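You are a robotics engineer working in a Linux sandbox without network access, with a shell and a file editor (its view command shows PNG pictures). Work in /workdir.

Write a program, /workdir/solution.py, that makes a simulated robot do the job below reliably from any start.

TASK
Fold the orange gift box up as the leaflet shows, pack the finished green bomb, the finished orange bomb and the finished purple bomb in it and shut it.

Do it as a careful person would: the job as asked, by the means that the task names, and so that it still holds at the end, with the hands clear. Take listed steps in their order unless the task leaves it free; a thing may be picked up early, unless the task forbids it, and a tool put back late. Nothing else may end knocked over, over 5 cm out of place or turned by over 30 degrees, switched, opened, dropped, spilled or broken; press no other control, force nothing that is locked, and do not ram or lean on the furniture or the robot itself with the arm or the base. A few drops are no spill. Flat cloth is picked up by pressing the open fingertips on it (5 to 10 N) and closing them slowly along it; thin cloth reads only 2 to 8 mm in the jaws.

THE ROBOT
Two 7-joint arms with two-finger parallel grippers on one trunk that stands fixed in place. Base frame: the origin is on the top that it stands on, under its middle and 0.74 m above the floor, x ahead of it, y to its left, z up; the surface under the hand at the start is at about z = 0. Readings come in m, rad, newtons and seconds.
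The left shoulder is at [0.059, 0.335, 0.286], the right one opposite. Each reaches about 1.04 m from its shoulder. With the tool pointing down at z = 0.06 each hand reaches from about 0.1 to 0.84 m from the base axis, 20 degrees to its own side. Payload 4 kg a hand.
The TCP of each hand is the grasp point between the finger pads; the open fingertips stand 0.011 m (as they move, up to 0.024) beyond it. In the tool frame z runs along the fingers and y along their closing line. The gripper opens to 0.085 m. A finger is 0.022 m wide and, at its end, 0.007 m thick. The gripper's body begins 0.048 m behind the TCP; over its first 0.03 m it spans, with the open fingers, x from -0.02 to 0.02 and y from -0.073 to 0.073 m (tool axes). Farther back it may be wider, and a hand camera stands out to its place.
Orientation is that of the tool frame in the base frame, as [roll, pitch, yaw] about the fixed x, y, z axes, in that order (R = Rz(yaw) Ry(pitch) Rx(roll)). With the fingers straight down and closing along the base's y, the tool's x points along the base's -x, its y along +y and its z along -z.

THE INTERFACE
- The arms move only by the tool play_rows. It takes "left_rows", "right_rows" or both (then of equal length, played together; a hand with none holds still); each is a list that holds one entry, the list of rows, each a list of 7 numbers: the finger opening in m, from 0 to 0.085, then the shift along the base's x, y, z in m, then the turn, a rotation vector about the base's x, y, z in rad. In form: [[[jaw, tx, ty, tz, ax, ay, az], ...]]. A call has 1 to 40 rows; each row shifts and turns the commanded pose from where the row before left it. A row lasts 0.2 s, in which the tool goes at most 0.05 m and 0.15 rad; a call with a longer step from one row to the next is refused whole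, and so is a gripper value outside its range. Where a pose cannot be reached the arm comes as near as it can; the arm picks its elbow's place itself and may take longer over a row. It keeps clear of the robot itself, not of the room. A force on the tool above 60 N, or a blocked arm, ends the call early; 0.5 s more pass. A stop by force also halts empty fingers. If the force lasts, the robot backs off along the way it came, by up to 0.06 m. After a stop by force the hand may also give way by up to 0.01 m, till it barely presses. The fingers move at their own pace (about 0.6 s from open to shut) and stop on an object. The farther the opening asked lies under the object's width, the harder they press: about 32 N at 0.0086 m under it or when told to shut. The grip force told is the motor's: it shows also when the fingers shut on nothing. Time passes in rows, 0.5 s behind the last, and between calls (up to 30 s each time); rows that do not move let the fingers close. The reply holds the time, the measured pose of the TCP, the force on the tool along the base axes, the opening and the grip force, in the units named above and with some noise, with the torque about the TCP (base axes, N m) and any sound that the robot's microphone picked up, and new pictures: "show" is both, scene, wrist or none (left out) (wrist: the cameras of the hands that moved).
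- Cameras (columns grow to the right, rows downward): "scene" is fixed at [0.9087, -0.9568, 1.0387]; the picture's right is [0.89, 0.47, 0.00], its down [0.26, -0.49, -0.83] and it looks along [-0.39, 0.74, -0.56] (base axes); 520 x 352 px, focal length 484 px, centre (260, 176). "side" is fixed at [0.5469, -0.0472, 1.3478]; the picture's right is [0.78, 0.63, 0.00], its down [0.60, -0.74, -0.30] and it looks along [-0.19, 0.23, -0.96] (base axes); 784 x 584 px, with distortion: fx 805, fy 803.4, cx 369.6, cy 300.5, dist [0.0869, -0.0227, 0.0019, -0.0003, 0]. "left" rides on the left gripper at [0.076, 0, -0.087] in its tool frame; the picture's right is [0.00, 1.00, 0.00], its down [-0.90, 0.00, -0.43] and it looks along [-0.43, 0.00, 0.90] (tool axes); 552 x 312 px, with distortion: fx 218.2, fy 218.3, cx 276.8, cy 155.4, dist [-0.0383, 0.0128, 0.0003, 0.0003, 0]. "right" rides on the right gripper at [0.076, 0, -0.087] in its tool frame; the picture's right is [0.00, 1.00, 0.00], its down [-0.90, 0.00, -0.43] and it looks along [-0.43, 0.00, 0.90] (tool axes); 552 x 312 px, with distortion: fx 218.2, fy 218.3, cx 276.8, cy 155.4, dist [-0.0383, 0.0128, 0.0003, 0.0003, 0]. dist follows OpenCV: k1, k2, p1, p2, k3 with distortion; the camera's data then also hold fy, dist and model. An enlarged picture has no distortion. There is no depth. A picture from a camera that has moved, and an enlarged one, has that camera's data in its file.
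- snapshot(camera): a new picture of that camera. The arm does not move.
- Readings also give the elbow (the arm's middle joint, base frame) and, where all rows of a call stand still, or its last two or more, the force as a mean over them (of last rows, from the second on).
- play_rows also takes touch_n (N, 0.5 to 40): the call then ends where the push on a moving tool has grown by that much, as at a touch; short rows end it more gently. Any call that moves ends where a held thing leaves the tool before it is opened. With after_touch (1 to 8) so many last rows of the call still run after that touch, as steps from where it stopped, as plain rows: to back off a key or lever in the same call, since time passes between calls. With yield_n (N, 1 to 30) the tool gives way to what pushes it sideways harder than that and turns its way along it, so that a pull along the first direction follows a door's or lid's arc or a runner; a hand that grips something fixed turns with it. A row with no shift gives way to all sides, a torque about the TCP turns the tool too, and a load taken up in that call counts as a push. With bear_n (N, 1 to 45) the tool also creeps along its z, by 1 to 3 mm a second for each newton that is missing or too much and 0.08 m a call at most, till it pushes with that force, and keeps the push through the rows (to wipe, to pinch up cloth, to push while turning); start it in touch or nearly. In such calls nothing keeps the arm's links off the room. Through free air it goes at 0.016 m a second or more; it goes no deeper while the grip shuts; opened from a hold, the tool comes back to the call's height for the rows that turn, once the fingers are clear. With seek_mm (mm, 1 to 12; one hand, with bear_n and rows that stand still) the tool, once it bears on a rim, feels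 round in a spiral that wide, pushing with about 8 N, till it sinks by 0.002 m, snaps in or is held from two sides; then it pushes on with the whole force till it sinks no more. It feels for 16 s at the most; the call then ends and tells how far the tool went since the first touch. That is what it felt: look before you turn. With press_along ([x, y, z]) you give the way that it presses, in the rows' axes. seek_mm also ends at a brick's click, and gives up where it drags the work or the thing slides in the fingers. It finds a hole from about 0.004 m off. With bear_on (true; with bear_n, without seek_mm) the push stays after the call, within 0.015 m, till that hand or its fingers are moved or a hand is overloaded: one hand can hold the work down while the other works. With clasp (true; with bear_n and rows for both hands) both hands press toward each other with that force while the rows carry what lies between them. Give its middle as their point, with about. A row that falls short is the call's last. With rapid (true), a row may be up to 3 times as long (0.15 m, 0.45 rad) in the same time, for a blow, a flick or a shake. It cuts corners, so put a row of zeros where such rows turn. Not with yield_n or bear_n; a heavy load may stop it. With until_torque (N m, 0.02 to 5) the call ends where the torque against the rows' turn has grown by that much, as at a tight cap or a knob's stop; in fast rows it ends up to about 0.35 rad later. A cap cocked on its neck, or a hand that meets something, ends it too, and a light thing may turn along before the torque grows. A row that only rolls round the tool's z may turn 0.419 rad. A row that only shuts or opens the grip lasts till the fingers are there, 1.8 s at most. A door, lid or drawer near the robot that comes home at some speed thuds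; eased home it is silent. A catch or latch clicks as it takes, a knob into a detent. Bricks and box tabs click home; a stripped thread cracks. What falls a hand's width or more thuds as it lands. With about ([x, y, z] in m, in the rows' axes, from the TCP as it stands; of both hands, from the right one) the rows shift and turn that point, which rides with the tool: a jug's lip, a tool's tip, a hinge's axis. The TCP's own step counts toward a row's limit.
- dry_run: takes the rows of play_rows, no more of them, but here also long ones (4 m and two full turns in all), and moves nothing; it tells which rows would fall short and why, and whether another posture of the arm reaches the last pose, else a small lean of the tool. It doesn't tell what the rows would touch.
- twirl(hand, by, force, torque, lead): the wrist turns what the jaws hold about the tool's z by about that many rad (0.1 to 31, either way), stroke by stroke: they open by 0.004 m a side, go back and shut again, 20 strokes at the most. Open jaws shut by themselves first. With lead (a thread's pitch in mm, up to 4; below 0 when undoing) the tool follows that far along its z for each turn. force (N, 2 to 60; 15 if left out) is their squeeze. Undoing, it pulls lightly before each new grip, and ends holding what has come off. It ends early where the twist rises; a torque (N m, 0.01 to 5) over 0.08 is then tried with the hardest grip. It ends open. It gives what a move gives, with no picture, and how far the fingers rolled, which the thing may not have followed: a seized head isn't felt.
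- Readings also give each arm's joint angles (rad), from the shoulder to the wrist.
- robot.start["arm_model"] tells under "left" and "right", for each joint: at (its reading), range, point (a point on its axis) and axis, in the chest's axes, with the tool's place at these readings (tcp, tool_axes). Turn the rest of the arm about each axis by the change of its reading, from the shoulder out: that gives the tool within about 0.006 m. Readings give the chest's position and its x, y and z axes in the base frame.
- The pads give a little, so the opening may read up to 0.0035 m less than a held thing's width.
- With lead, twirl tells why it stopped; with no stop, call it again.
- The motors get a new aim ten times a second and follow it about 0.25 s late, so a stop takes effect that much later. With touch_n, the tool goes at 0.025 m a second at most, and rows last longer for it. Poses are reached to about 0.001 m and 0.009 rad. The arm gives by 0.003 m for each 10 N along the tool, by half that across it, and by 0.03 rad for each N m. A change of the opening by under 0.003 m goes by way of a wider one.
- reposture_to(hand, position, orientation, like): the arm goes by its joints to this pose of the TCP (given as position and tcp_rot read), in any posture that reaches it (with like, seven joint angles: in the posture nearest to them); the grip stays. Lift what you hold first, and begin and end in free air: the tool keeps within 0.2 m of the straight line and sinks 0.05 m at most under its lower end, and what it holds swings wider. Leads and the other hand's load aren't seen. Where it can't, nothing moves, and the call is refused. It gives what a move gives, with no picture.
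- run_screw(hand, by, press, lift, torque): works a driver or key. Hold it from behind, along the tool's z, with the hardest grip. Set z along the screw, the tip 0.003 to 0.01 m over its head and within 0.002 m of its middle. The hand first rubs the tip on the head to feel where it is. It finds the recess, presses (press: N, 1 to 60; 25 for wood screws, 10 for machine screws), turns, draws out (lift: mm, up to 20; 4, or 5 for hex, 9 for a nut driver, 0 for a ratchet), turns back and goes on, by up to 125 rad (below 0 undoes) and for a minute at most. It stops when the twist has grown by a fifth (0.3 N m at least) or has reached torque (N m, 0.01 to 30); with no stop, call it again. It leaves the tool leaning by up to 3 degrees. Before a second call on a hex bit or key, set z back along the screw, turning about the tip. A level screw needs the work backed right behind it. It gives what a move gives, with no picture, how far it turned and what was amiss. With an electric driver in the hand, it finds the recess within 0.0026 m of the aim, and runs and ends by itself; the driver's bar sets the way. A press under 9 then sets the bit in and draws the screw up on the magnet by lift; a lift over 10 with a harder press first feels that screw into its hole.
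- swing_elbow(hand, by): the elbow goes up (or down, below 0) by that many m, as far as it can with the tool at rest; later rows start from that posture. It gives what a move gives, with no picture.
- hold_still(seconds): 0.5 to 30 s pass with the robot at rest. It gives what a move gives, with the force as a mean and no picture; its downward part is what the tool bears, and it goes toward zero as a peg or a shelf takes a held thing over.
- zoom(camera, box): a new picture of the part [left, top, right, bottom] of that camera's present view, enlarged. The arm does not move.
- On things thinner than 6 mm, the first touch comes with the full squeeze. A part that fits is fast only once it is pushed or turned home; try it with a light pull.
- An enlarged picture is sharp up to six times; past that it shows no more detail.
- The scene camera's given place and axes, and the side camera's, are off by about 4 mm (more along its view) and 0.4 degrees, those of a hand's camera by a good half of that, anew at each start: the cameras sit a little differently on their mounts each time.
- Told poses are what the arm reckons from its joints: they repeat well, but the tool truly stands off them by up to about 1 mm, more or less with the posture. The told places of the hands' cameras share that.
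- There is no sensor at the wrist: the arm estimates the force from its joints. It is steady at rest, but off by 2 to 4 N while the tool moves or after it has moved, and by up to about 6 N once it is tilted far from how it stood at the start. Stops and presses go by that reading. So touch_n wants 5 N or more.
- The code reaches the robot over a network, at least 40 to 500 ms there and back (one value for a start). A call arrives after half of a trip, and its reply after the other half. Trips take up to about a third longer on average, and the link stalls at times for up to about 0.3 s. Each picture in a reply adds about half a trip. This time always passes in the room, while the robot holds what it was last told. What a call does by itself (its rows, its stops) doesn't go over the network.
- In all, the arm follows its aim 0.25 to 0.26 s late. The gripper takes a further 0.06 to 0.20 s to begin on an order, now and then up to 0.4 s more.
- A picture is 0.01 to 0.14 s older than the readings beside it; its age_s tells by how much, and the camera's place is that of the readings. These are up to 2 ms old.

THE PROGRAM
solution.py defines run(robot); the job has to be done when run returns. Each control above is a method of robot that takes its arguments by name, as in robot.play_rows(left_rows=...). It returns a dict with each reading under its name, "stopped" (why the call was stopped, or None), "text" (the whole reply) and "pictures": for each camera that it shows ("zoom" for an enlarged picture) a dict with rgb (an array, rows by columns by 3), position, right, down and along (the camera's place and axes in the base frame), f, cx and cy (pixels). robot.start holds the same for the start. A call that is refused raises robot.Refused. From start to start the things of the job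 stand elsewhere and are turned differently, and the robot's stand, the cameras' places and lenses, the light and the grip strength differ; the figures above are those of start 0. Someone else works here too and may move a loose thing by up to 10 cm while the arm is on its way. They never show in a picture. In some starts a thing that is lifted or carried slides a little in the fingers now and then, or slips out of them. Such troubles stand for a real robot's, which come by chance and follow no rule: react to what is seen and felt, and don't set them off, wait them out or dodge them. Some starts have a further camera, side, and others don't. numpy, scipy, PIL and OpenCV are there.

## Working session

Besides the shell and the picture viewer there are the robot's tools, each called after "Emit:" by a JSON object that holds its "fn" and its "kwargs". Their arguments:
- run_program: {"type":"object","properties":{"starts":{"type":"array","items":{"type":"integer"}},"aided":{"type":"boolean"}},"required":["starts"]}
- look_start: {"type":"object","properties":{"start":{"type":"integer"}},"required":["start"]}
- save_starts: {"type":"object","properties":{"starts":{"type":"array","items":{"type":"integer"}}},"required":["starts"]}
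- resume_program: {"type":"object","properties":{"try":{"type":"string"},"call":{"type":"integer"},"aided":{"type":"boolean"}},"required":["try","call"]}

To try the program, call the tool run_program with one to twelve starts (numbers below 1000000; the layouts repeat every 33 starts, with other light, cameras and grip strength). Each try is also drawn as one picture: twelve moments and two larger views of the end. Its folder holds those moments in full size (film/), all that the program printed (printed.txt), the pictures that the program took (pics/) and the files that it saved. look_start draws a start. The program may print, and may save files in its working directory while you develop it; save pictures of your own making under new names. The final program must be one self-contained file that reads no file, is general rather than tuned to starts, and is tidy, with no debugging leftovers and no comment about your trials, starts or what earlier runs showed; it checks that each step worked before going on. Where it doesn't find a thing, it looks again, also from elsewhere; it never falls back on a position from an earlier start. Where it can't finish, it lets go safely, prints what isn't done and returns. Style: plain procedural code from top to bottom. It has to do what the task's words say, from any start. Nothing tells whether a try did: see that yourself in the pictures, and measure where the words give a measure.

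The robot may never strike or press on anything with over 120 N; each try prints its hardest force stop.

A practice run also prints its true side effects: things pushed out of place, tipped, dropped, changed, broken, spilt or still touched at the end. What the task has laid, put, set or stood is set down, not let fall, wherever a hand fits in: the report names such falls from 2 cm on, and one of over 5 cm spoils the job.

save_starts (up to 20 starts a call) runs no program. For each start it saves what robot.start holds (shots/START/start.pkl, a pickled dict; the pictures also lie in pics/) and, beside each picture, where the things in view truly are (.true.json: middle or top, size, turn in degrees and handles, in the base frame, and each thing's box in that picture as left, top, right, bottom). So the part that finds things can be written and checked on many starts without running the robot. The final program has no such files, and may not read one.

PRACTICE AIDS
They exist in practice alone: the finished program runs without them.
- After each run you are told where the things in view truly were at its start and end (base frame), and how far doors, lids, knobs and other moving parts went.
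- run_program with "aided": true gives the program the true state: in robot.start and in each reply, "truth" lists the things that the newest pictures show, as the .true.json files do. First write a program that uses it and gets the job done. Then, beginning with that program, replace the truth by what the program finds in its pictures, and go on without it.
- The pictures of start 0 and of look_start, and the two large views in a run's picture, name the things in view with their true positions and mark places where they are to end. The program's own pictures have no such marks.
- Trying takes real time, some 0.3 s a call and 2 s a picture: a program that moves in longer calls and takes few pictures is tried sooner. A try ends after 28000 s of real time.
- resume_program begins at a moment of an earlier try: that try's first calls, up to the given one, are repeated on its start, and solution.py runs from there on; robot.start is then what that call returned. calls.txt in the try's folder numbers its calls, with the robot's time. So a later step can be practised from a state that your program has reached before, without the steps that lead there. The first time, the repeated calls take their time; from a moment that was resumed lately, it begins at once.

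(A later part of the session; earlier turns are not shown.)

```bash
cd /workdir && ls && wc -l src/*.py && cat src/a_core.py src/b_model.py
```

```text
__pycache__
aided.py
col.py
e7.py
e8.py
e9.py
feas.py
l1.py
l2.py
l3.py
last.sh
lay.py
lg.py
lg.sh
loc.py
log.txt
maps.py
mk.sh
mock.py
mont.py
o1.txt
o2.txt
old
pics
plan0.py
plan1.py
plan2.py
plan3.py
plan4.py
plan5.py
rec.py
recs.py
res.py
runs
shots
show_true.py
sim.py
solution.py
src
start0
t1.py
t2.py
t3.py
t4.py
t5.py
t6.py
t7.py
t8.py
t9.py
tab.py
tables.json
true_poses.json
v
vis.py
vt.py
vt1.py
vt2.py
vt3.py
vt4.py
vt5.py
vt6.py
watch.py
world.py
x1.py
x2.py
x3.py
  250 src/a_core.py
   74 src/b_model.py
   21 src/c_see.py
  274 src/c_track.py
  149 src/c_view.py
  218 src/d_fold.py
  246 src/d_place.py
   42 src/dev.py
  118 src/e_pack.py
   67 src/f_shut.py
  204 src/g_main.py
 1663 total
import re
from types import SimpleNamespace

import cv2
import numpy as np
from scipy import ndimage, optimize
from scipy.spatial.transform import Rotation

HANDS = ('left', 'right')
SHOULDER = {'left': np.array([60., 330., 286.]), 'right': np.array([60., -330., 286.])}
UPPER_ARM, FOREARM, WRIST_BACK = 421., 314., 309.5
BOMB_RADIUS, BOARD_HEIGHT = 25.5, 12.

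# The robot, its latest readings, the hands' commanded poses and what is known of the scene.
S = SimpleNamespace(robot=None, last=None, aim={}, holder=None, clicked=False, rehearsal=None,
                    box=None, angles={}, hoped={}, mounts={}, bombs={}, table=None, board=None, leaflet=None, things=[], robot_parts=[])


class Failed(Exception):
    """A step could not be done."""


# ---------------------------------------------------------------- geometry (mm and degrees)

def sin(a):
    return np.sin(np.radians(a))


def cos(a):
    return np.cos(np.radians(a))


def angle_of(x, y):
    return np.degrees(np.arctan2(y, x))


def wrap(a):
    return (a + 180) % 360 - 180


def turn(x=0., y=0., z=0.):
    return cv2.Rodrigues(np.radians([x, y, z]))[0]


def pointing_down(yaw):
    return np.array([[cos(yaw), sin(yaw), 0], [sin(yaw), -cos(yaw), 0], [0, 0, -1.]])


def to_world(points, box=None):
    x, y, yaw = S.box if box is None else box
    return np.asarray(points, float) @ turn(z=yaw).T + [x, y, 0]


def to_box(points, box=None):
    x, y, yaw = S.box if box is None else box
    return (np.asarray(points, float) - [x, y, 0]) @ turn(z=yaw)


def angle(crease):
    return S.angles.get(crease, 0)


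def tip_length(gap):
    """How far the fingertips stand beyond the TCP."""
    return 24 - np.sqrt(57 ** 2 - 5 ** 2) + np.sqrt(57 ** 2 - (gap / 2 - 5) ** 2)


def world_pose(point, axes, gap=0., x=0., y=0.):
    """The pose (TCP, axes, opening) that puts the point (x, y) of the fingertips' plane at `point`."""
    return np.asarray(point, float) - axes @ [x, y, tip_length(gap)], axes, gap


def at(side, X, Y, Z, yaw=-90, lean=0, fwd=0, gap=0, x=0, y=0):
    """A pose in the box's frame, mirrored for side -1; the hand leans outward by `lean` and to the front by `fwd`."""
    axes = turn(z=S.box[2]) @ turn(y=side * lean) @ turn(x=fwd) @ pointing_down(yaw if side > 0 else 180 - yaw)
    return world_pose(to_world([side * X, Y, Z]), axes, gap, x, side * y)


def ready(side):
    """Where a hand waits beside the box and has it in view."""
    return at(side, 200, -50, 230, yaw=-20, lean=20, gap=85)


def backed(pose, distance):
    """The pose drawn back along the fingers."""
    return pose[0] - distance * pose[1][:, 2], pose[1], pose[2]


def shifted(pose, dx=0., dy=0., dz=0., gap=None):
    return pose[0] + [dx, dy, dz], pose[1], pose[2] if gap is None else gap


# ---------------------------------------------------------------- motion

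def call(control, **arguments):
    try:
        S.last = control(**arguments)
    except S.robot.Refused as why:
        raise Failed(str(why)) from None
    dbg_note(S.last)


def measured(hand):
    axes = Rotation.from_euler('xyz', S.last[hand + '_tcp_rot']).as_matrix()
    return 1000 * np.array(S.last[hand + '_position']), axes, 1000 * S.last[hand + '_finger_gap']


def tip(hand):
    """Where the fingertips' middle is, in the box's frame."""
    place, axes, gap = measured(hand)
    return to_box(place + axes[:, 2] * tip_length(gap))


def force(hand):
    return np.array(S.last[hand + '_contact_force']) @ turn(z=S.box[2])


def sync(hand):
    place, axes, gap = measured(hand)
    S.aim[hand] = place, axes, S.aim[hand][2] if hand in S.aim else min(max(gap, 0), 85)


def split(hand, pose):
    """A pose's tilt (a rotation vector) and yaw, the yaw unwound as the wrist has to hold it."""
    place, axes, _ = pose
    yaw = angle_of(axes[0, 0] - axes[1, 1], axes[1, 0] + axes[0, 1])
    reach = place - WRIST_BACK * axes[:, 2] - SHOULDER[hand]
    outward = angle_of(reach[0], reach[1])
    tilt = Rotation.from_matrix(axes @ pointing_down(yaw).T).as_rotvec(degrees=True)
    return tilt, outward + wrap(yaw - outward)


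def rows_for(keys, step):
    """Rows that take the hands through keys: dicts of hand -> pose, with 'rows' for a least number of rows."""
    hands = [hand for hand in HANDS if any(hand in key for key in keys)]
    rows, owners = {hand: [] for hand in hands}, []
    now = {hand: S.aim[hand] for hand in hands}
    for index, key in enumerate(keys):
        count, ends = key.get('rows', 1), {}
        for hand in hands:
            a, b = now[hand], key.get(hand, now[hand])
            (tilt_a, yaw_a), (tilt_b, yaw_b) = split(hand, a), split(hand, b)
            ends[hand] = a, b, tilt_a, tilt_b, yaw_a, yaw_b
            swing = np.linalg.norm(tilt_b - tilt_a) + abs(yaw_b - yaw_a)
            count = max(count, int(np.ceil(max(np.linalg.norm(b[0] - a[0]) / key.get('step', step), swing / 8) - 1e-6)))
        for hand in hands:
            a, b, tilt_a, tilt_b, yaw_a, yaw_b = ends[hand]
            before = a[1]
            for t in np.arange(1, count + 1) / count:
                axes = turn(*(tilt_a + t * (tilt_b - tilt_a))) @ pointing_down(yaw_a + t * (yaw_b - yaw_a))
                gap = np.clip(a[2] + t * (b[2] - a[2]), 0, 85)
                spin = Rotation.from_matrix(axes @ before.T).as_rotvec()
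                rows[hand].append([float(v) for v in (gap / 1000, *(b[0] - a[0]) / count / 1000, *spin)])
                before = axes
            now[hand] = b
        owners += [index] * count
    return rows, now, owners


def play(keys, step=40, carrying=False, roughly=False, **options):
    """Move through the keys. Returns whether a touch (or the loss of what is carried) ended the move; fails on other stops."""
    if S.rehearsal is not None:
        S.rehearsal += keys
        return False
    rows, ends, owners = rows_for(keys, step)
    for first in range(0, len(owners), 40):
        call(S.robot.play_rows, **{hand + '_rows': [rows[hand][first:first + 40]] for hand in rows}, **options)
        S.clicked |= 'click' in S.last['text']
        why = S.last['stopped'] or ('a pose is out of reach' if 'short by' in S.last['text'] else None)
        if not why:
            continue
        dbg_stop(why)
        for hand in rows:
            sync(hand)
        if roughly and not S.last['stopped']:
            return False
        if 'held thing' in why and not carrying:
            row = re.search(r'row (\d+)', why)
            done = owners[min(first + (int(row.group(1)) - 1 if row else 0), len(owners) - 1)]
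            goals = {hand: pose for key in keys[:done + 1] for hand, pose in key.items() if hand in HANDS}
            return play([{**keys[done], **goals}] + keys[done + 1:], step, False, roughly, **options)
        if 'held thing' in why or 'changed by' in why:
            return True
        raise Failed(why)
    S.aim.update(ends)
    return False


def move(hand, poses, **options):
    """Move one hand through poses; a pair (pose, n) takes n rows at least."""
    return play([{hand: p[0], 'rows': p[1]} if len(p) == 2 else {hand: p} for p in poses], **options)


def wait(seconds):
    if S.rehearsal is None:
        call(S.robot.hold_still, seconds=seconds)


def touch(hand, pose, newtons=6):
    """Creep toward the pose until something is felt; tells whether it was."""
    return move(hand, [pose], step=2, touch_n=newtons)


def hold_down(hand, pose, way, newtons=35):
    """Come by way of some poses, press the card onto the table and keep pressing while the other hand works."""
    move(hand, way + [backed(pose, 16)])
    if S.rehearsal is not None:
        S.rehearsal += [{'pressed': pose[0] + pose[1] @ [0, y * pose[2] / 2, 24]} for y in (1, -1)]
        return
    if not touch(hand, backed(pose, -12)):
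        raise Failed('the card was not felt under the hand')
    still = [[S.aim[hand][2] / 1000] + [0.] * 6] * 6
    call(S.robot.play_rows, **{hand + '_rows': [still]}, bear_n=newtons, bear_on=True, press_along=[0, 0, -1])
    sync(hand)
    S.holder = hand, way
    dbg('hold', hand)


def let_go():
    """Take the pressing hand off the card and back the way it came."""
    if S.holder:
        (hand, way), S.holder = S.holder, None
        move(hand, [(shifted(S.aim[hand], dz=20), 3)])
        sync(hand)
        move(hand, way[::-1] + [ready(1 if hand == arm(1) else -1)])


def begin(robot):
    S.robot, S.last, S.aim = robot, robot.start, {}
    for hand in HANDS:
        sync(hand)


def arm(side):
    """The hand on that side of the box."""
    return HANDS[0 if side * sin(S.box[2]) > 0 else 1]


def go_home():
    """Bring each hand in front of its shoulder, with the elbow up and the wrist in the middle of its range."""
    for hand in sorted(HANDS, key=lambda hand: abs(measured(hand)[0][1] - SHOULDER[hand][1])):
        for x, y, z in ((0.38, 1, 0.32), (0.38, 1.4, 0.38), (0.45, 0.8, 0.42)):
            try:
                call(S.robot.reposture_to, hand=hand, position=[x, y * SHOULDER[hand][1] / 1000, z], orientation=[np.pi, 0., 0.],
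                     like=[0., 0.1, 0., 1.65, 0., 1.4, 0.])
                break
            except Failed as why:
                dbg_log('home refused', hand, why)
                continue
        sync(hand)


# ---------------------------------------------------------------- the box's shape

HALF_CARD = 1.25


def make_panels():
    """The blank's panels: name -> (parent, a point on the crease, the crease's axis, outline), as the blank lies flat.

    The floor's own angle is its tilt off the table, which it has while the creased back wall lies flat."""
    def both(points):
        return points + [(-x, y) for x, y in points[::-1]]

    panels = {
        'floor': (None, (0, 51), (-1, 0), both([(107, -51), (107, 51)])),
        'front': ('floor', (0, -51), (-1, 0), both([(104, -119.4), (104, -51)])),
        'back': ('floor', (0, 51), (1, 0), both([(104, 51), (104, 119.2)])),
        'lid': ('back', (0, 119.2), (1, 0), both([(98.5, 119.2), (98.5, 218.1)])),
        'tuck': ('lid', (0, 218.1), (1, 0), both([(93, 218.1), (93, 260), (87.2, 275.8), (72, 282.4)]))}
    ear = [(104, 54), (151.3, 54), (151.3, 101), (129, 116.6), (104, 116.6)]
    wing = [(96.3, 124), (104, 124.5), (126.5, 132.5), (145, 148.5), (157.3, 169), (157.3, 193), (99, 214), (96.3, 214)]
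    for side in (1, -1):
        for name, parent, crease, outline in (
                (('ear', side, 1), 'back', 104, ear),
                (('ear', side, -1), 'front', 104, [(x, -y) for x, y in ear]),
                (('wing', side), 'lid', 96.3, wing),
                (('outer', side), 'floor', 107, [(107, -52), (175.5, -52), (175.5, 52), (107, 52)]),
                (('top', side), ('outer', side), 175.5, [(175.5, -49), (181.4, -49), (181.4, 49), (175.5, 49)]),
                (('inner', side), ('top', side), 181.4, [(181.4, -48.4), (248.8, -45.4), (248.8, 45.4), (181.4, 48.4)])):
            panels[name] = parent, (side * crease, 0), (0, -side), [(side * x, y) for x, y in outline]
    return panels


PANELS = make_panels()


def frames(angles):
    """Each panel's axes and shift from the flat blank to the box's frame, with the creases at these angles."""
    placed = {None: (np.eye(3), np.array([0, 0, HALF_CARD]))}
    for name, (parent, point, axis, _) in PANELS.items():
        axes, shift = placed[parent]
        if angles.get(name):
            bend, point = turn(*np.multiply(axis, angles[name])), np.array([*point, 0.])
            axes, shift = axes @ bend, shift + axes @ (point - bend @ point)
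        placed[name] = axes, shift
    return np.array([placed[name][0] for name in PANELS]), np.array([placed[name][1] for name in PANELS])


def folded(angles):
    """Each panel's outline in the box's frame."""
    return {name: np.array(PANELS[name][3]) @ axes[:, :2].T + shift for name, axes, shift in zip(PANELS, *frames(angles))}


def hangs_on(panel, crease):
    return panel is not None and (panel == crease or hangs_on(PANELS[panel][0], crease))


def along_outline(outline, spacing):
    """Points along a closed outline, and the direction of the edge at each."""
    points, directions = [], []
    for a, b in zip(outline, np.roll(outline, -1, 0)):
        length = np.linalg.norm(b - a)
        count = max(round(length / spacing), 1)
        points.append(a + (np.arange(count)[:, None] + 0.5) / count * (b - a))
        directions.append(np.tile((b - a) / length, (count, 1)))
    return np.concatenate(points), np.concatenate(directions)


def placed_at(points, boxes):
    """Points of the box's frame in the base frame, for many poses of the box at once."""
    c, s = cos(boxes[:, 2:]), sin(boxes[:, 2:])
    X, Y = points[:, 0], points[:, 1]
    return boxes[:, :1] + c * X - s * Y, boxes[:, 1:2] + s * X + c * Y
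```

```bash
cd /workdir && cat src/d_fold.py
```

```text
# ---------------------------------------------------------------- folding
# In these steps `side` is the side of the box that the working hand comes from; the other hand holds the box.

def lift_edge(hand, edge, length, squeeze):
    """Crease a flat flap by pressing a fingertip against its end and raising it, first a little and then far.

    edge(r, z) is the pose with the finger's side r from the crease and z over the table."""
    move(hand, [edge(length + 8, 100), edge(length + 8, 30), edge(length + 8, 10)])
    level = np.clip(tip(hand)[2], -2.5, 2) if touch(hand, edge(length + 8, -6)) else -3
    dbg('touched', hand)
    r, path = length - squeeze, []
    for top, rest in ((14, 4), (46, 16)):
        arc = [edge(r * cos(a), level + r * sin(a)) for a in range(2, top + 1, 2)]
        path += [(edge(length + 6, level - 1.5), 2), (edge(r, level - 1.5), 5), (edge(r, level + 1), 2)] + arc + [(arc[-1], 8)]
        path += arc[-2:rest // 2 - 2:-1] + [(edge(length + 8, level + r * sin(rest)), 6), edge(length + 8, level + 3)]
    move(hand, path)
    dbg('lifted', hand)


def front_edge(side, r, z):
    return at(side, 40, -51 - r, z, fwd=1.5, x=-11)


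def hold_back_wall(side):
    hand, pose = arm(-side), at(-side, -30, 100, 0, yaw=0, lean=30)
    hold_down(hand, pose, [shifted(pose, dz=100)])


def crease_front_wall(side, squeeze):
    lift_edge(arm(side), lambda r, z: front_edge(side, r, z), 68, squeeze)
    move(arm(side), [front_edge(side, 76, 100), ready(side)])


def crease_back_wall(side):
    """Curl the floor up by the front wall while the back wall is held down."""
    def curl(floor):
        wall, overlap = 18 + 1.25 * floor, np.interp(floor, [0, 20], [16, 22])
        return front_edge(side, 102 * cos(floor) - 102 + 66 * cos(wall), max(102 * sin(floor) + 68 * sin(wall) - overlap, 4))

    path = [curl(a) for a in range(0, 58, 3)]
    move(arm(side), [front_edge(side, 80, 100), front_edge(side, 80, 20), front_edge(side, 76, 4)] + path + [(path[-1], 5)]
         + path[:6:-2] + [front_edge(side, 75, 100), ready(side)])


def hold_side_flap(side):
    hand, pose = arm(-side), at(-side, 175, 0, 0, yaw=0, lean=25, gap=72)
    hold_down(hand, pose, [shifted(pose, dz=130)], 42)


def behind_wall(side, X, Y, Z, back=0):
    return at(side, X, Y, Z, 180, 10, -back, y=-7)


def stand_back_wall(side):
    """Swing the back wall and the lid up by the root of the lid's wing."""
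    def push(a):
        if a <= 80:
            return behind_wall(side, 110, 51 + 164 * cos(a), 160 * sin(a) - 24)
        return behind_wall(side, 110, 52 + 136 * cos(a), 2 + 136 * sin(a))

    move(arm(side), [behind_wall(side, 130, 222, 170), behind_wall(side, 110, 226, 130), behind_wall(side, 110, 226, 16)]
         + [push(a) for a in range(14, 123, 4)] + [push(a) for a in range(114, 49, -8)] + [behind_wall(side, 112, 222, 110)])
    dbg('stood', arm(side))


def fold_back_wall(side, top):
    """Fold the back wall far over, so that it springs back to upright."""
    def push(a):
        return behind_wall(side, 50, 52 + 52 * cos(a), 2 + 52 * sin(a), np.interp(a, [110, 150], [20, 10]))

    hand = arm(side)
    under = [behind_wall(side, 60, 215, 30), behind_wall(side, 50, 150, 35, 5), behind_wall(side, 50, 100, 45, 15)]
    move(hand, [behind_wall(side, 112, 222, 110), behind_wall(side, 112, 222, 30), under[0]]
         + [(pose, 5) for pose in under[1:] + [push(90)]] + [push(a) for a in [*range(95, 131, 5), *np.linspace(132, top, 10)]])
    wait(22)
    dbg('held', hand)
    move(hand, [push(a) for a in np.arange(top - 3, 89, -6)] + under[:0:-1]
         + [behind_wall(side, 60, 170, 130), behind_wall(side, 220, 170, 170), ready(side)])


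def fold_front_wall(side, top):
    def push(a):
        along, height = (52 * cos(a), 2 + 52 * sin(a)) if a > 90 else (65 * cos(a), max(68 * sin(a) - 16, 4))
        return at(side, 30, -52 - along, height, fwd=np.interp(a, [90, 150], [0, 12]), x=-11)

    hand = arm(side)
    move(hand, [at(side, 60, -132, 130, x=-11), at(side, 30, -132, 40, x=-11), at(side, 30, -132, 4, x=-11)]
         + [push(a) for a in [*range(12, 139, 6), *np.linspace(140, top, 7)]])
    wait(22)
    dbg('held', hand)
    move(hand, [push(a) for a in np.arange(top, 60, -12)] + [at(side, 40, -100, 130), ready(side)])


def hold_floor(side, X=20, gap=66, lean=0):
    """Reach into the box from the front with the other hand and press its floor down, X off the middle."""
    pose = at(-side, X, 3, 0, lean=lean, fwd=16, gap=gap)
    hold_down(arm(-side), pose, [at(-side, X + 20, -80, 170, fwd=16, gap=gap), backed(pose, 100)], 42)


def fold_ear(side, end, top):
    """Sweep the ear of the back (end 1) or front (end -1) wall into the box and press it over.

    The fingertip pushes near the ear's foot, so that the wall is not tipped, and the hand lies low to pass the lid's wing."""
    def pose(X, Y, a=0):
        fwd = np.interp(a, [20, 110], [-5, 22] if end > 0 else [5, 0])
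        yaw = np.interp(a, [100, 150], [-90, -110]) if end > 0 else -90
        return at(side, X, end * Y, np.interp(a, [60, 110], [13, 15]), yaw, np.interp(a, [60, 110], [55, 50]), fwd)

    def push(a):
        along, off = np.interp(a, [0, 30, 80, 150], [36, 36, 32, 36]), 11 * abs(cos(a)) + 4.5 * abs(sin(a)) + 1.25
        return pose(104 + along * cos(a) + off * sin(a), 51 - along * sin(a) + off * cos(a), a)

    hand = arm(side)
    move(hand, [pose(178, 20), pose(175, 104), pose(137, 104), (pose(137, 75), 2)] + [push(a) for a in np.linspace(0, top, 15)])
    wait(6)
    dbg('ear', hand)
    move(hand, [push(a) for a in np.linspace(top - 15, 80, 5)] + [pose(178, 20, 60)])


def fold_ears(side, tops):
    """Fold the ears of one side; tops maps an ear's end to the angle that it is pressed over to."""
    hand, beside = arm(side), at(side, 190, -10, 110, lean=50, fwd=10)
    move(hand, [beside])
    for end, top in tops.items():
        fold_ear(side, end, top)
    move(hand, [beside, ready(side)])


def square_front_wall(side):
    """Push the front wall in until its ears stand on the floor."""
    def pose(X, Y, Z):
        return at(side, X, Y, Z, lean=50, fwd=12)

    move(arm(side), [pose(170, -70, 110), pose(135, -95, 50), pose(92, -85, 50), (pose(92, -61, 50), 6), (pose(92, -61, 50), 5),
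                     (pose(92, -85, 50), 5), pose(170, -85, 110), ready(side)])


def square_back_wall(side, to):
    """Set the back wall to this angle by pinching the lid's wing."""
    def pose(Z, gap):
        return at(side, 132 + 0.27 * (Z - 124), 51 + Z * cos(to), Z, yaw=0, lean=15, fwd=to - 90, gap=gap)

    move(arm(side), [at(side, 190, 10, 220, yaw=0, lean=15, gap=85), pose(200, 85), pose(124, 85), (pose(124, 0), 12), (pose(124, 0), 6),
                     (pose(124, 30), 8), pose(200, 40), at(side, 190, 10, 220, yaw=0, lean=15), ready(side)])


def crease_side(side, squeeze):
    def edge(r, z):
        return at(side, 107 + r, -22, z, 180, lean=-1.5, x=11)

    lift_edge(arm(side), edge, 141.5, squeeze)
    move(arm(side), [edge(155, 130), ready(side)])


def roll_side(side, sprung):
    """Stand a creased side flap up (or catch one that has sprung out again) and roll its inner wall over the ears until the tab clicks home."""
    def rolling(roll, out=0, up=0):
        """The inner finger bears on the inner wall; from 90 degrees on the outer one backs the outer wall."""
        d = np.interp(roll, [0, 90, 150, 180], [42, 44, 44, 35])
        X = 107 - 5.9 * sin(roll / 2) - d * sin(roll) + 1.25 * cos(roll)
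        Z = 69.75 + 5.9 * cos(roll / 2) + d * cos(roll) + 1.25 * sin(roll)
        lean = np.interp(roll, [0, 30, 80, 145, 175], [0, 0, 28, 8, 0])
        corner = np.interp(roll + lean, [0, 45, 70, 90, 110], [13, 11, 7, 4, 0])
        gap = np.interp(roll, [0, 40, 80], [0, 70, 76]) if roll <= 80 else (108.5 + np.interp(roll, [80, 120], [10, 0]) - X) / cos(lean)
        return at(side, X + out, -10, Z + up, lean=lean, gap=gap, y=gap / 2 + corner)

    hand, S.clicked = arm(side), False
    if sprung:
        move(hand, [rolling(90, 70, 90), rolling(90, 70, 3), (rolling(90, 0, 5), 10)])
    else:
        move(hand, [at(side, 270, -10, 130), at(side, 270, -10, 10)]
             + [at(side, 107 + 137 * cos(a), -10, max(137 * sin(a) - 22, 6), y=13) for a in range(8, 89, 4)])
        dbg('edge', hand)
        move(hand, [rolling(a) for a in range(10, 81, 10)])
    for rolls in (range(90, 121, 10), range(130, 151, 5), range(155, 166, 5), range(170, 181, 5)):
        move(hand, [rolling(a) for a in rolls])
    dbg('rolled', hand)
    for Z in (35, 22, 12):
        move(hand, [at(side, 103, -10, Z, gap=14), (at(side, 104, -10, Z), 6), (at(side, 104, -10, Z, gap=20), 3), at(side, 104, -10, 86, gap=20),
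                    (at(side, 102, -10, 82), 3), (at(side, 102, -10, 66), 8)])
        dbg('pressed', hand)
        move(hand, [(at(side, 102, -10, 86), 2), (at(side, 102, -10, 86, gap=40), 3)])
        if S.clicked:
            break
        move(hand, [at(side, 100, -10, 40, gap=40)])
    move(hand, [at(side, 104, -10, 110, gap=40), at(side, 150, -50, 160, gap=40), ready(side)])


def fold_wing(side, top):
    """Sweep a wing of the lid forward and press it over, so that it stays turned inward."""
    def pose(X, Y):
        return at(side, X, Y, 112, lean=52, fwd=10)

    def push(a):
        along, off = 47, 11 * abs(cos(a)) + 4.5 * abs(sin(a)) + 1.25
        return pose(96.3 + along * cos(a) + off * sin(a), 51 - along * sin(a) + off * cos(a))

    hand = arm(side)
    move(hand, [pose(200, 0), pose(195, 95), pose(150, 95)] + [push(a) for a in np.linspace(-20, top, 16)])
    wait(5)
    move(hand, [push(a) for a in np.arange(top - 13, 70, -13)] + [pose(200, -10), ready(side)])


def crease_tuck(side, back=58, forward=35):
    """Pinch the tuck and bend it forward while the lid goes back."""
    def grip(share, gap=0., s=14):
        lid, a = -back * share, forward * share
        axes = turn(z=S.box[2]) @ turn(x=a) @ turn(y=side * 15) @ pointing_down(0 if side > 0 else 180)
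        return world_pose(to_world([side * 42, 51 - 98.9 * sin(lid) - s * sin(a), 69.45 + 98.9 * cos(lid) + s * cos(a)]), axes, gap)

    hand, aside = arm(side), at(side, 200, -10, 270, yaw=0, lean=15)
    move(hand, [aside, grip(0, 50, 85), grip(0, 50), (grip(0), 5)])
    move(hand, [grip(share) for share in np.linspace(0.05, 1, 20)])
    wait(12)
    dbg('bent', hand)
    move(hand, [grip(share) for share in np.linspace(0.95, 0.5, 8)] + [(grip(0.5, 50), 4), grip(0.5, 50, 85), aside, ready(side)])
```

```bash
cd /workdir && cat src/d_place.py
```

```text
# ---------------------------------------------------------------- where to work

# Balls that cover a hand: x, y and the distance behind the fingertips in the tool frame, and the radius.
HAND_BALLS = np.array([[0, 0, 8, 13], [0, 0, 45, 28], [0, 42, 78, 24], [0, -42, 78, 24], [0, 0, 130, 45], [80, 0, 122, 24],
                       [55, 25, 172, 30], [55, -25, 172, 30], [0, 0, 230, 45], [0, 0, 333, 50]], float)


def rehearse(steps):
    """The poses, in the box's frame, that each side's hand takes in these steps, and the spots that are pressed on."""
    kept = S.box, S.aim, S.holder
    S.box, S.aim, S.rehearsal = (0, 0, 90), dict(S.aim), []
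    for step, *arguments in steps:
        step(*arguments)
    poses = {side: [(to_box(key[arm(side)][0]), turn(z=-90) @ key[arm(side)][1], key[arm(side)][2])
                    for key in S.rehearsal if arm(side) in key] for side in (1, -1)}
    pressed = [to_box(key['pressed']) for key in S.rehearsal if 'pressed' in key]
    (S.box, S.aim, S.holder), S.rehearsal = kept, None
    return poses, pressed


def thinned(rows, size):
    """One of the rows for each cell of that size."""
    return rows[np.unique(np.round(rows / size), axis=0, return_index=True)[1]]


def reach_margin(hand, tcp, fingers, camera):
    """How far, in mm or quarter degrees, an arm with its elbow up is from the limits of its elbow and wrist."""
    def dot(a, b):
        return (a * b).sum(-1, keepdims=True)

    reach = tcp - WRIST_BACK * fingers - SHOULDER[hand]
    length = np.sqrt(dot(reach, reach))
    out = reach / length
    up = [0, 0, 1] - out * out[..., 2:]
    run = np.clip((UPPER_ARM ** 2 - FOREARM ** 2 + length ** 2) / (2 * length), -UPPER_ARM, UPPER_ARM)
    forearm = (reach - run * out - up * np.sqrt((UPPER_ARM ** 2 - run ** 2) / dot(up, up))) / FOREARM
    bend = np.degrees(np.arccos(np.clip(dot(forearm, fingers), -1, 1)))
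    roll = np.degrees(np.arccos(np.clip(dot(forearm, camera) / (sin(bend) + 1e-6), -1, 1)))
    return np.min([length - 250, 720 - length, 4 * (112 - bend), 4 * (bend - 8), 4 * (168 - roll)], 0)[..., 0]


def clearance(x, y, z, radius, obstacles):
    """How far balls stay from the obstacles."""
    return np.min([np.maximum(on_map(distance, x, y), z - height) - radius for distance, height in obstacles], 0).min(-1)


def hand_room(hand, tcp, axes, obstacles):
    """How much room a hand and its arm have at these places of the TCP."""
    balls = tcp[..., None, :] + (HAND_BALLS[:, :3] * [1, 1, -1] + [0, 0, 24]) @ axes.T
    return np.minimum(clearance(*np.moveaxis(balls, -1, 0), HAND_BALLS[:, 3], obstacles), reach_margin(hand, tcp, axes[:, 2], axes[:, 0]))


def card_points(shapes):
    """Points along the card's edges, for each of these sets of crease angles."""
    return thinned(np.concatenate([along_outline(outline, 25)[0] for angles in shapes for outline in folded(angles).values()]), 20)


def card_room(boxes, card):
    """How far the card stays from other things; lying flat it passes under the robot."""
    room = clearance(*placed_at(card, boxes), card[:, 2], 5, S.things)
    raised = card[card[:, 2] > 10]
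    return np.minimum(room, clearance(*placed_at(raised, boxes), raised[:, 2], -5, S.robot_parts)) if len(raised) else room


def table_room(boxes, pressed=()):
    support = np.array([[90, 25, 0], [-90, 25, 0], [90, -25, 0], [-90, -25, 0], *pressed])
    return on_map(S.table, *placed_at(support, boxes)).min(-1) - 5


def room_for(steps, shapes):
    """A function that tells, for poses of the box, the least room that these steps have (-inf once it is under `least`)."""
    def turned(vectors, boxes, shift):
        x, y = placed_at(vectors, boxes * [shift, shift, 1])
        return np.stack([x, y, np.broadcast_to(vectors[:, 2], x.shape)], -1)

    def arm_room(boxes, side, wrists):
        room = np.zeros(len(boxes))
        for hand in HANDS:
            mine = (side * sin(boxes[:, 2]) > 0) == (hand == 'left')
            room[mine] = reach_margin(hand, turned(wrists[:, :3], boxes[mine], 1), turned(wrists[:, 3:6] / 300, boxes[mine], 0),
                                      turned(wrists[:, 6:] / 100, boxes[mine], 0)).min(-1)
        return room

    def ball_room(boxes, balls):
        return clearance(*placed_at(balls, boxes), balls[:, 2], balls[:, 3], S.things + S.robot_parts)

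    poses, pressed = rehearse(steps)
    limits = [(table_room, pressed), (card_room, card_points(shapes))]
    for side in (1, -1):
        wrists = np.array([[*tcp, *(300 * axes[:, 2]), *(100 * axes[:, 0])] for tcp, axes, _ in poses[side]])
        balls = np.concatenate([np.c_[tcp + (HAND_BALLS[:, :3] * [1, 1, -1] + [0, 0, 24]) @ axes.T, HAND_BALLS[:, 3]]
                                for tcp, axes, _ in poses[side]])
        limits += [(arm_room, side, thinned(wrists, 40)), (ball_room, thinned(balls, 20))]

    def room(boxes, least=-np.inf):
        margin = np.full(len(boxes), 99.)
        for limit, *arguments in limits:
            left = np.flatnonzero(margin > -np.inf)
            margin[left] = np.minimum(margin[left], limit(boxes[left], *arguments))
            margin[margin < least] = -np.inf
        return margin
    return room


def lattice(*ranges):
    return np.stack(np.meshgrid(*ranges), -1).reshape(-1, len(ranges)).astype(float)


def apart(a, b):
    """How far two poses of the box lie apart, as its outer parts feel it."""
    step = np.asarray(a) - b
    return np.sqrt(step[..., 0] ** 2 + step[..., 1] ** 2 + (2.6 * wrap(step[..., 2])) ** 2)


def best_place(room):
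    """The best pose of the box, the room that it leaves and its worth."""
    def ranked(boxes, least):
        margin = room(boxes, least)
        worth = np.minimum(margin, 26) - 0.06 * abs(wrap(boxes[:, 2] - 90)) - 0.02 * apart(boxes, S.box)
        order = np.argsort(-worth)
        return boxes[order], margin[order], worth[order]

    for least in (10, -25, -150):
        boxes, margin, worth = ranked(lattice(range(130, 520, 15), range(-360, 361, 20), range(-175, 180, 10)), least)
        if margin[0] > -np.inf:
            break
    around = lattice(range(-10, 11, 5), range(-12, 13, 6), range(-6, 7, 3))
    return tuple(column[0] for column in ranked((boxes[:8, None] + around).reshape(-1, 3), margin[0]))


# ---------------------------------------------------------------- moving the box

def park(hand):
    """A hand's place out of the other's way."""
    return world_pose([330, 1.55 * SHOULDER[hand][1], 300], pointing_down(0))


def other(hand):
    return HANDS[hand == 'left']


def make_pushes():
    """Pushes on the flat blank's edges: the panel, the spot, the way into the card, and the blank's move after each stretch."""
    middle, radius, stretches = np.array([0., 59., 0.]), 150., np.array([0, 8, 16, 28, 44, 62, 82, 105, 130])
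    pushes = []
    for side in (1, -1):
        for panel, X, Y, inward in (
                ('front', 30, -119, 90), ('front', 80, -119, 90), (('ear', side, -1), 151.5, -84, 180), (('ear', side, 1), 151.5, 84, 180),
                (('inner', side), 188, -49, 90), (('inner', side), 228, -47, 90), (('inner', side), 188, 49, -90),
                (('inner', side), 228, 47, -90), (('inner', side), 248.5, -28, 180), (('inner', side), 248.5, 28, 180),
                (('wing', side), 158, 179, 180), (('wing', side), 135, 201, -110), ('tuck', 94, 245, 180), ('tuck', 45, 282, -90)):
            spot, normal = np.array([side * X, Y, 0.]), np.array([side * cos(inward), sin(inward), 0.])
            for slant in (-14, 0, 14):
                way = turn(z=slant) @ normal
                spin = np.cross(spot - middle, way)[2] / radius ** 2
                moves = [[*(middle + t * np.sinc(spin * t / 2 / np.pi) * turn(z=np.degrees(spin * t / 2)) @ way
                            - turn(z=np.degrees(spin * t)) @ middle)[:2], np.degrees(spin * t)]
                         for t in stretches / np.hypot(1, spin * radius)]
                pushes.append((panel, spot, normal, moves))
    return pushes


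def composed(boxes, moves):
    """Poses of the box after moves given in its own frame."""
    c, s = cos(boxes[..., 2]), sin(boxes[..., 2])
    return boxes + np.stack(np.broadcast_arrays(c * moves[..., 0] - s * moves[..., 1], s * moves[..., 0] + c * moves[..., 1], moves[..., 2]), -1)


def plan_push(goal):
    """The first of a few pushes that bring the blank nearest to the goal: the hand, the spot, the way in and the blank's poses."""
    shape, card = folded(S.angles), card_points([S.angles])
    _, spots, normals, moves = map(np.array, zip(*[(0, *push[1:]) for push in make_pushes() if shape[push[0]][:, 2].max() < 4]))
    fingers = (spots - 14 * normals)[:, None]
    least = min(card_room(S.box[None], card)[0] - 2, 8)
    beam, firsts, best = S.box[None], None, (apart(S.box, goal), None)
    for depth in range(1, 8):
        boxes = composed(beam[:, None, None], moves)
        tips = composed(boxes, fingers) * [1, 1, 0]
        free = (card_room(boxes.reshape(-1, 3), card) > least) & (table_room(boxes.reshape(-1, 3)) > 0)
        free = free.reshape(boxes.shape[:3]) & (on_map(S.table, tips[..., 0], tips[..., 1]) > 14)
        rooms = np.minimum.accumulate([np.minimum(hand_room(hand, tips + [0, 0, 24], pointing_down(0), S.things + S.robot_parts),
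                                                  reach_margin(hand, tips + [0, 0, 160], *pointing_down(0).T[[2, 0]])) for hand in HANDS], -1)
        free = np.logical_and.accumulate(free, -1) & (rooms.max(0) > 8)
        free[..., 0] = False
        found = np.argwhere(free)
        if not len(found):
            break
        found = found[np.argsort(apart(boxes[free], goal))]
        found = found[np.sort(np.unique(np.round(boxes[tuple(found.T)] / [30, 30, 12]), axis=0, return_index=True)[1])[:14]]
        firsts = [firsts[i] if firsts else (HANDS[rooms[:, i, j, k].argmax()], spots[j], normals[j], boxes[i, j, :k + 1]) for i, j, k in found]
        beam = boxes[tuple(found.T)]
        best = min(best, (apart(beam[0], goal) + 6 * depth, firsts[0]), key=lambda plan: plan[0])
        if apart(beam[0], goal) < 10:
            break
    return best[1]


def push_blank(hand, spot, normal, boxes):
    def finger(box, off=0., z=-1.):
        way = turn(z=box[2]) @ normal
        return world_pose(to_world(spot, box) - way * (off + 11 * abs(way[0]) + 7 * abs(way[1])) + [0, 0, z], pointing_down(0))

    hover = max(card_points([S.angles])[:, 2].max() + 30, 130)
    play([{other(hand): park(other(hand))}, {hand: finger(boxes[0], 6, hover)}])
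    move(hand, [finger(boxes[0], 6, 25), (finger(boxes[0], 6), 4)] + [finger(box) for box in boxes] + [finger(boxes[-1], 4)], step=7)
    move(hand, [finger(boxes[-1], 4, hover)])
    S.box = boxes[-1]
    dbg('pushed to %s' % S.box, hand)


def carry(goal):
    """Slide the box to the goal, holding it by its front wall."""
    def grip(box, side, yaw, Z, gap):
        return world_pose(to_world([side * 30, -51, Z], box), pointing_down(box[2] + yaw), gap)

    way = S.box + np.linspace(0, 1, 7)[:, None] * [*(goal - S.box)[:2], wrap(goal[2] - S.box[2])]
    hand, side, yaw = max(((hand, side, yaw) for hand in HANDS for side in (1, -1) for yaw in (0, 180)), key=lambda choice: min(
        hand_room(choice[0], *grip(box, *choice[1:], 45, 0)[:2], S.things + S.robot_parts) for box in way))
    play([{other(hand): park(other(hand))}, {hand: grip(way[0], side, yaw, 200, 36)}])
    move(hand, [grip(way[0], side, yaw, 45, 36), (grip(way[0], side, yaw, 45, 0), 6)])
    move(hand, [grip(box, side, yaw, 47, 0) for box in way] + [grip(way[-1], side, yaw, 45, 0)], step=12)
    move(hand, [(grip(way[-1], side, yaw, 45, 36), 4), grip(way[-1], side, yaw, 200, 36)])
    S.box = way[-1]
    dbg('carried to %s' % S.box, hand)


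def make_room(room, strict=True):
    """Push or carry the box until the coming steps have room, and bring the hands to its sides."""
    goal, margin, _ = (S.box, 0, 0) if room(S.box[None])[0] > 10 else best_place(room)
    needed = min(margin, 20) - (5 if strict else 14)
    dbg('room %.0f, %.0f at %s' % (room(S.box[None])[0], margin, goal))
    for count in range(16):
        if room(S.box[None])[0] > needed - count / 2:
            break
        if S.angles.get('front', 0) > 70:
            carry(goal)
            break
        push = plan_push(goal)
        if not push:
            break
        push_blank(*push)
        look_from_above()
    play([{arm(side): ready(side) for side in (1, -1)}])
    look()
```

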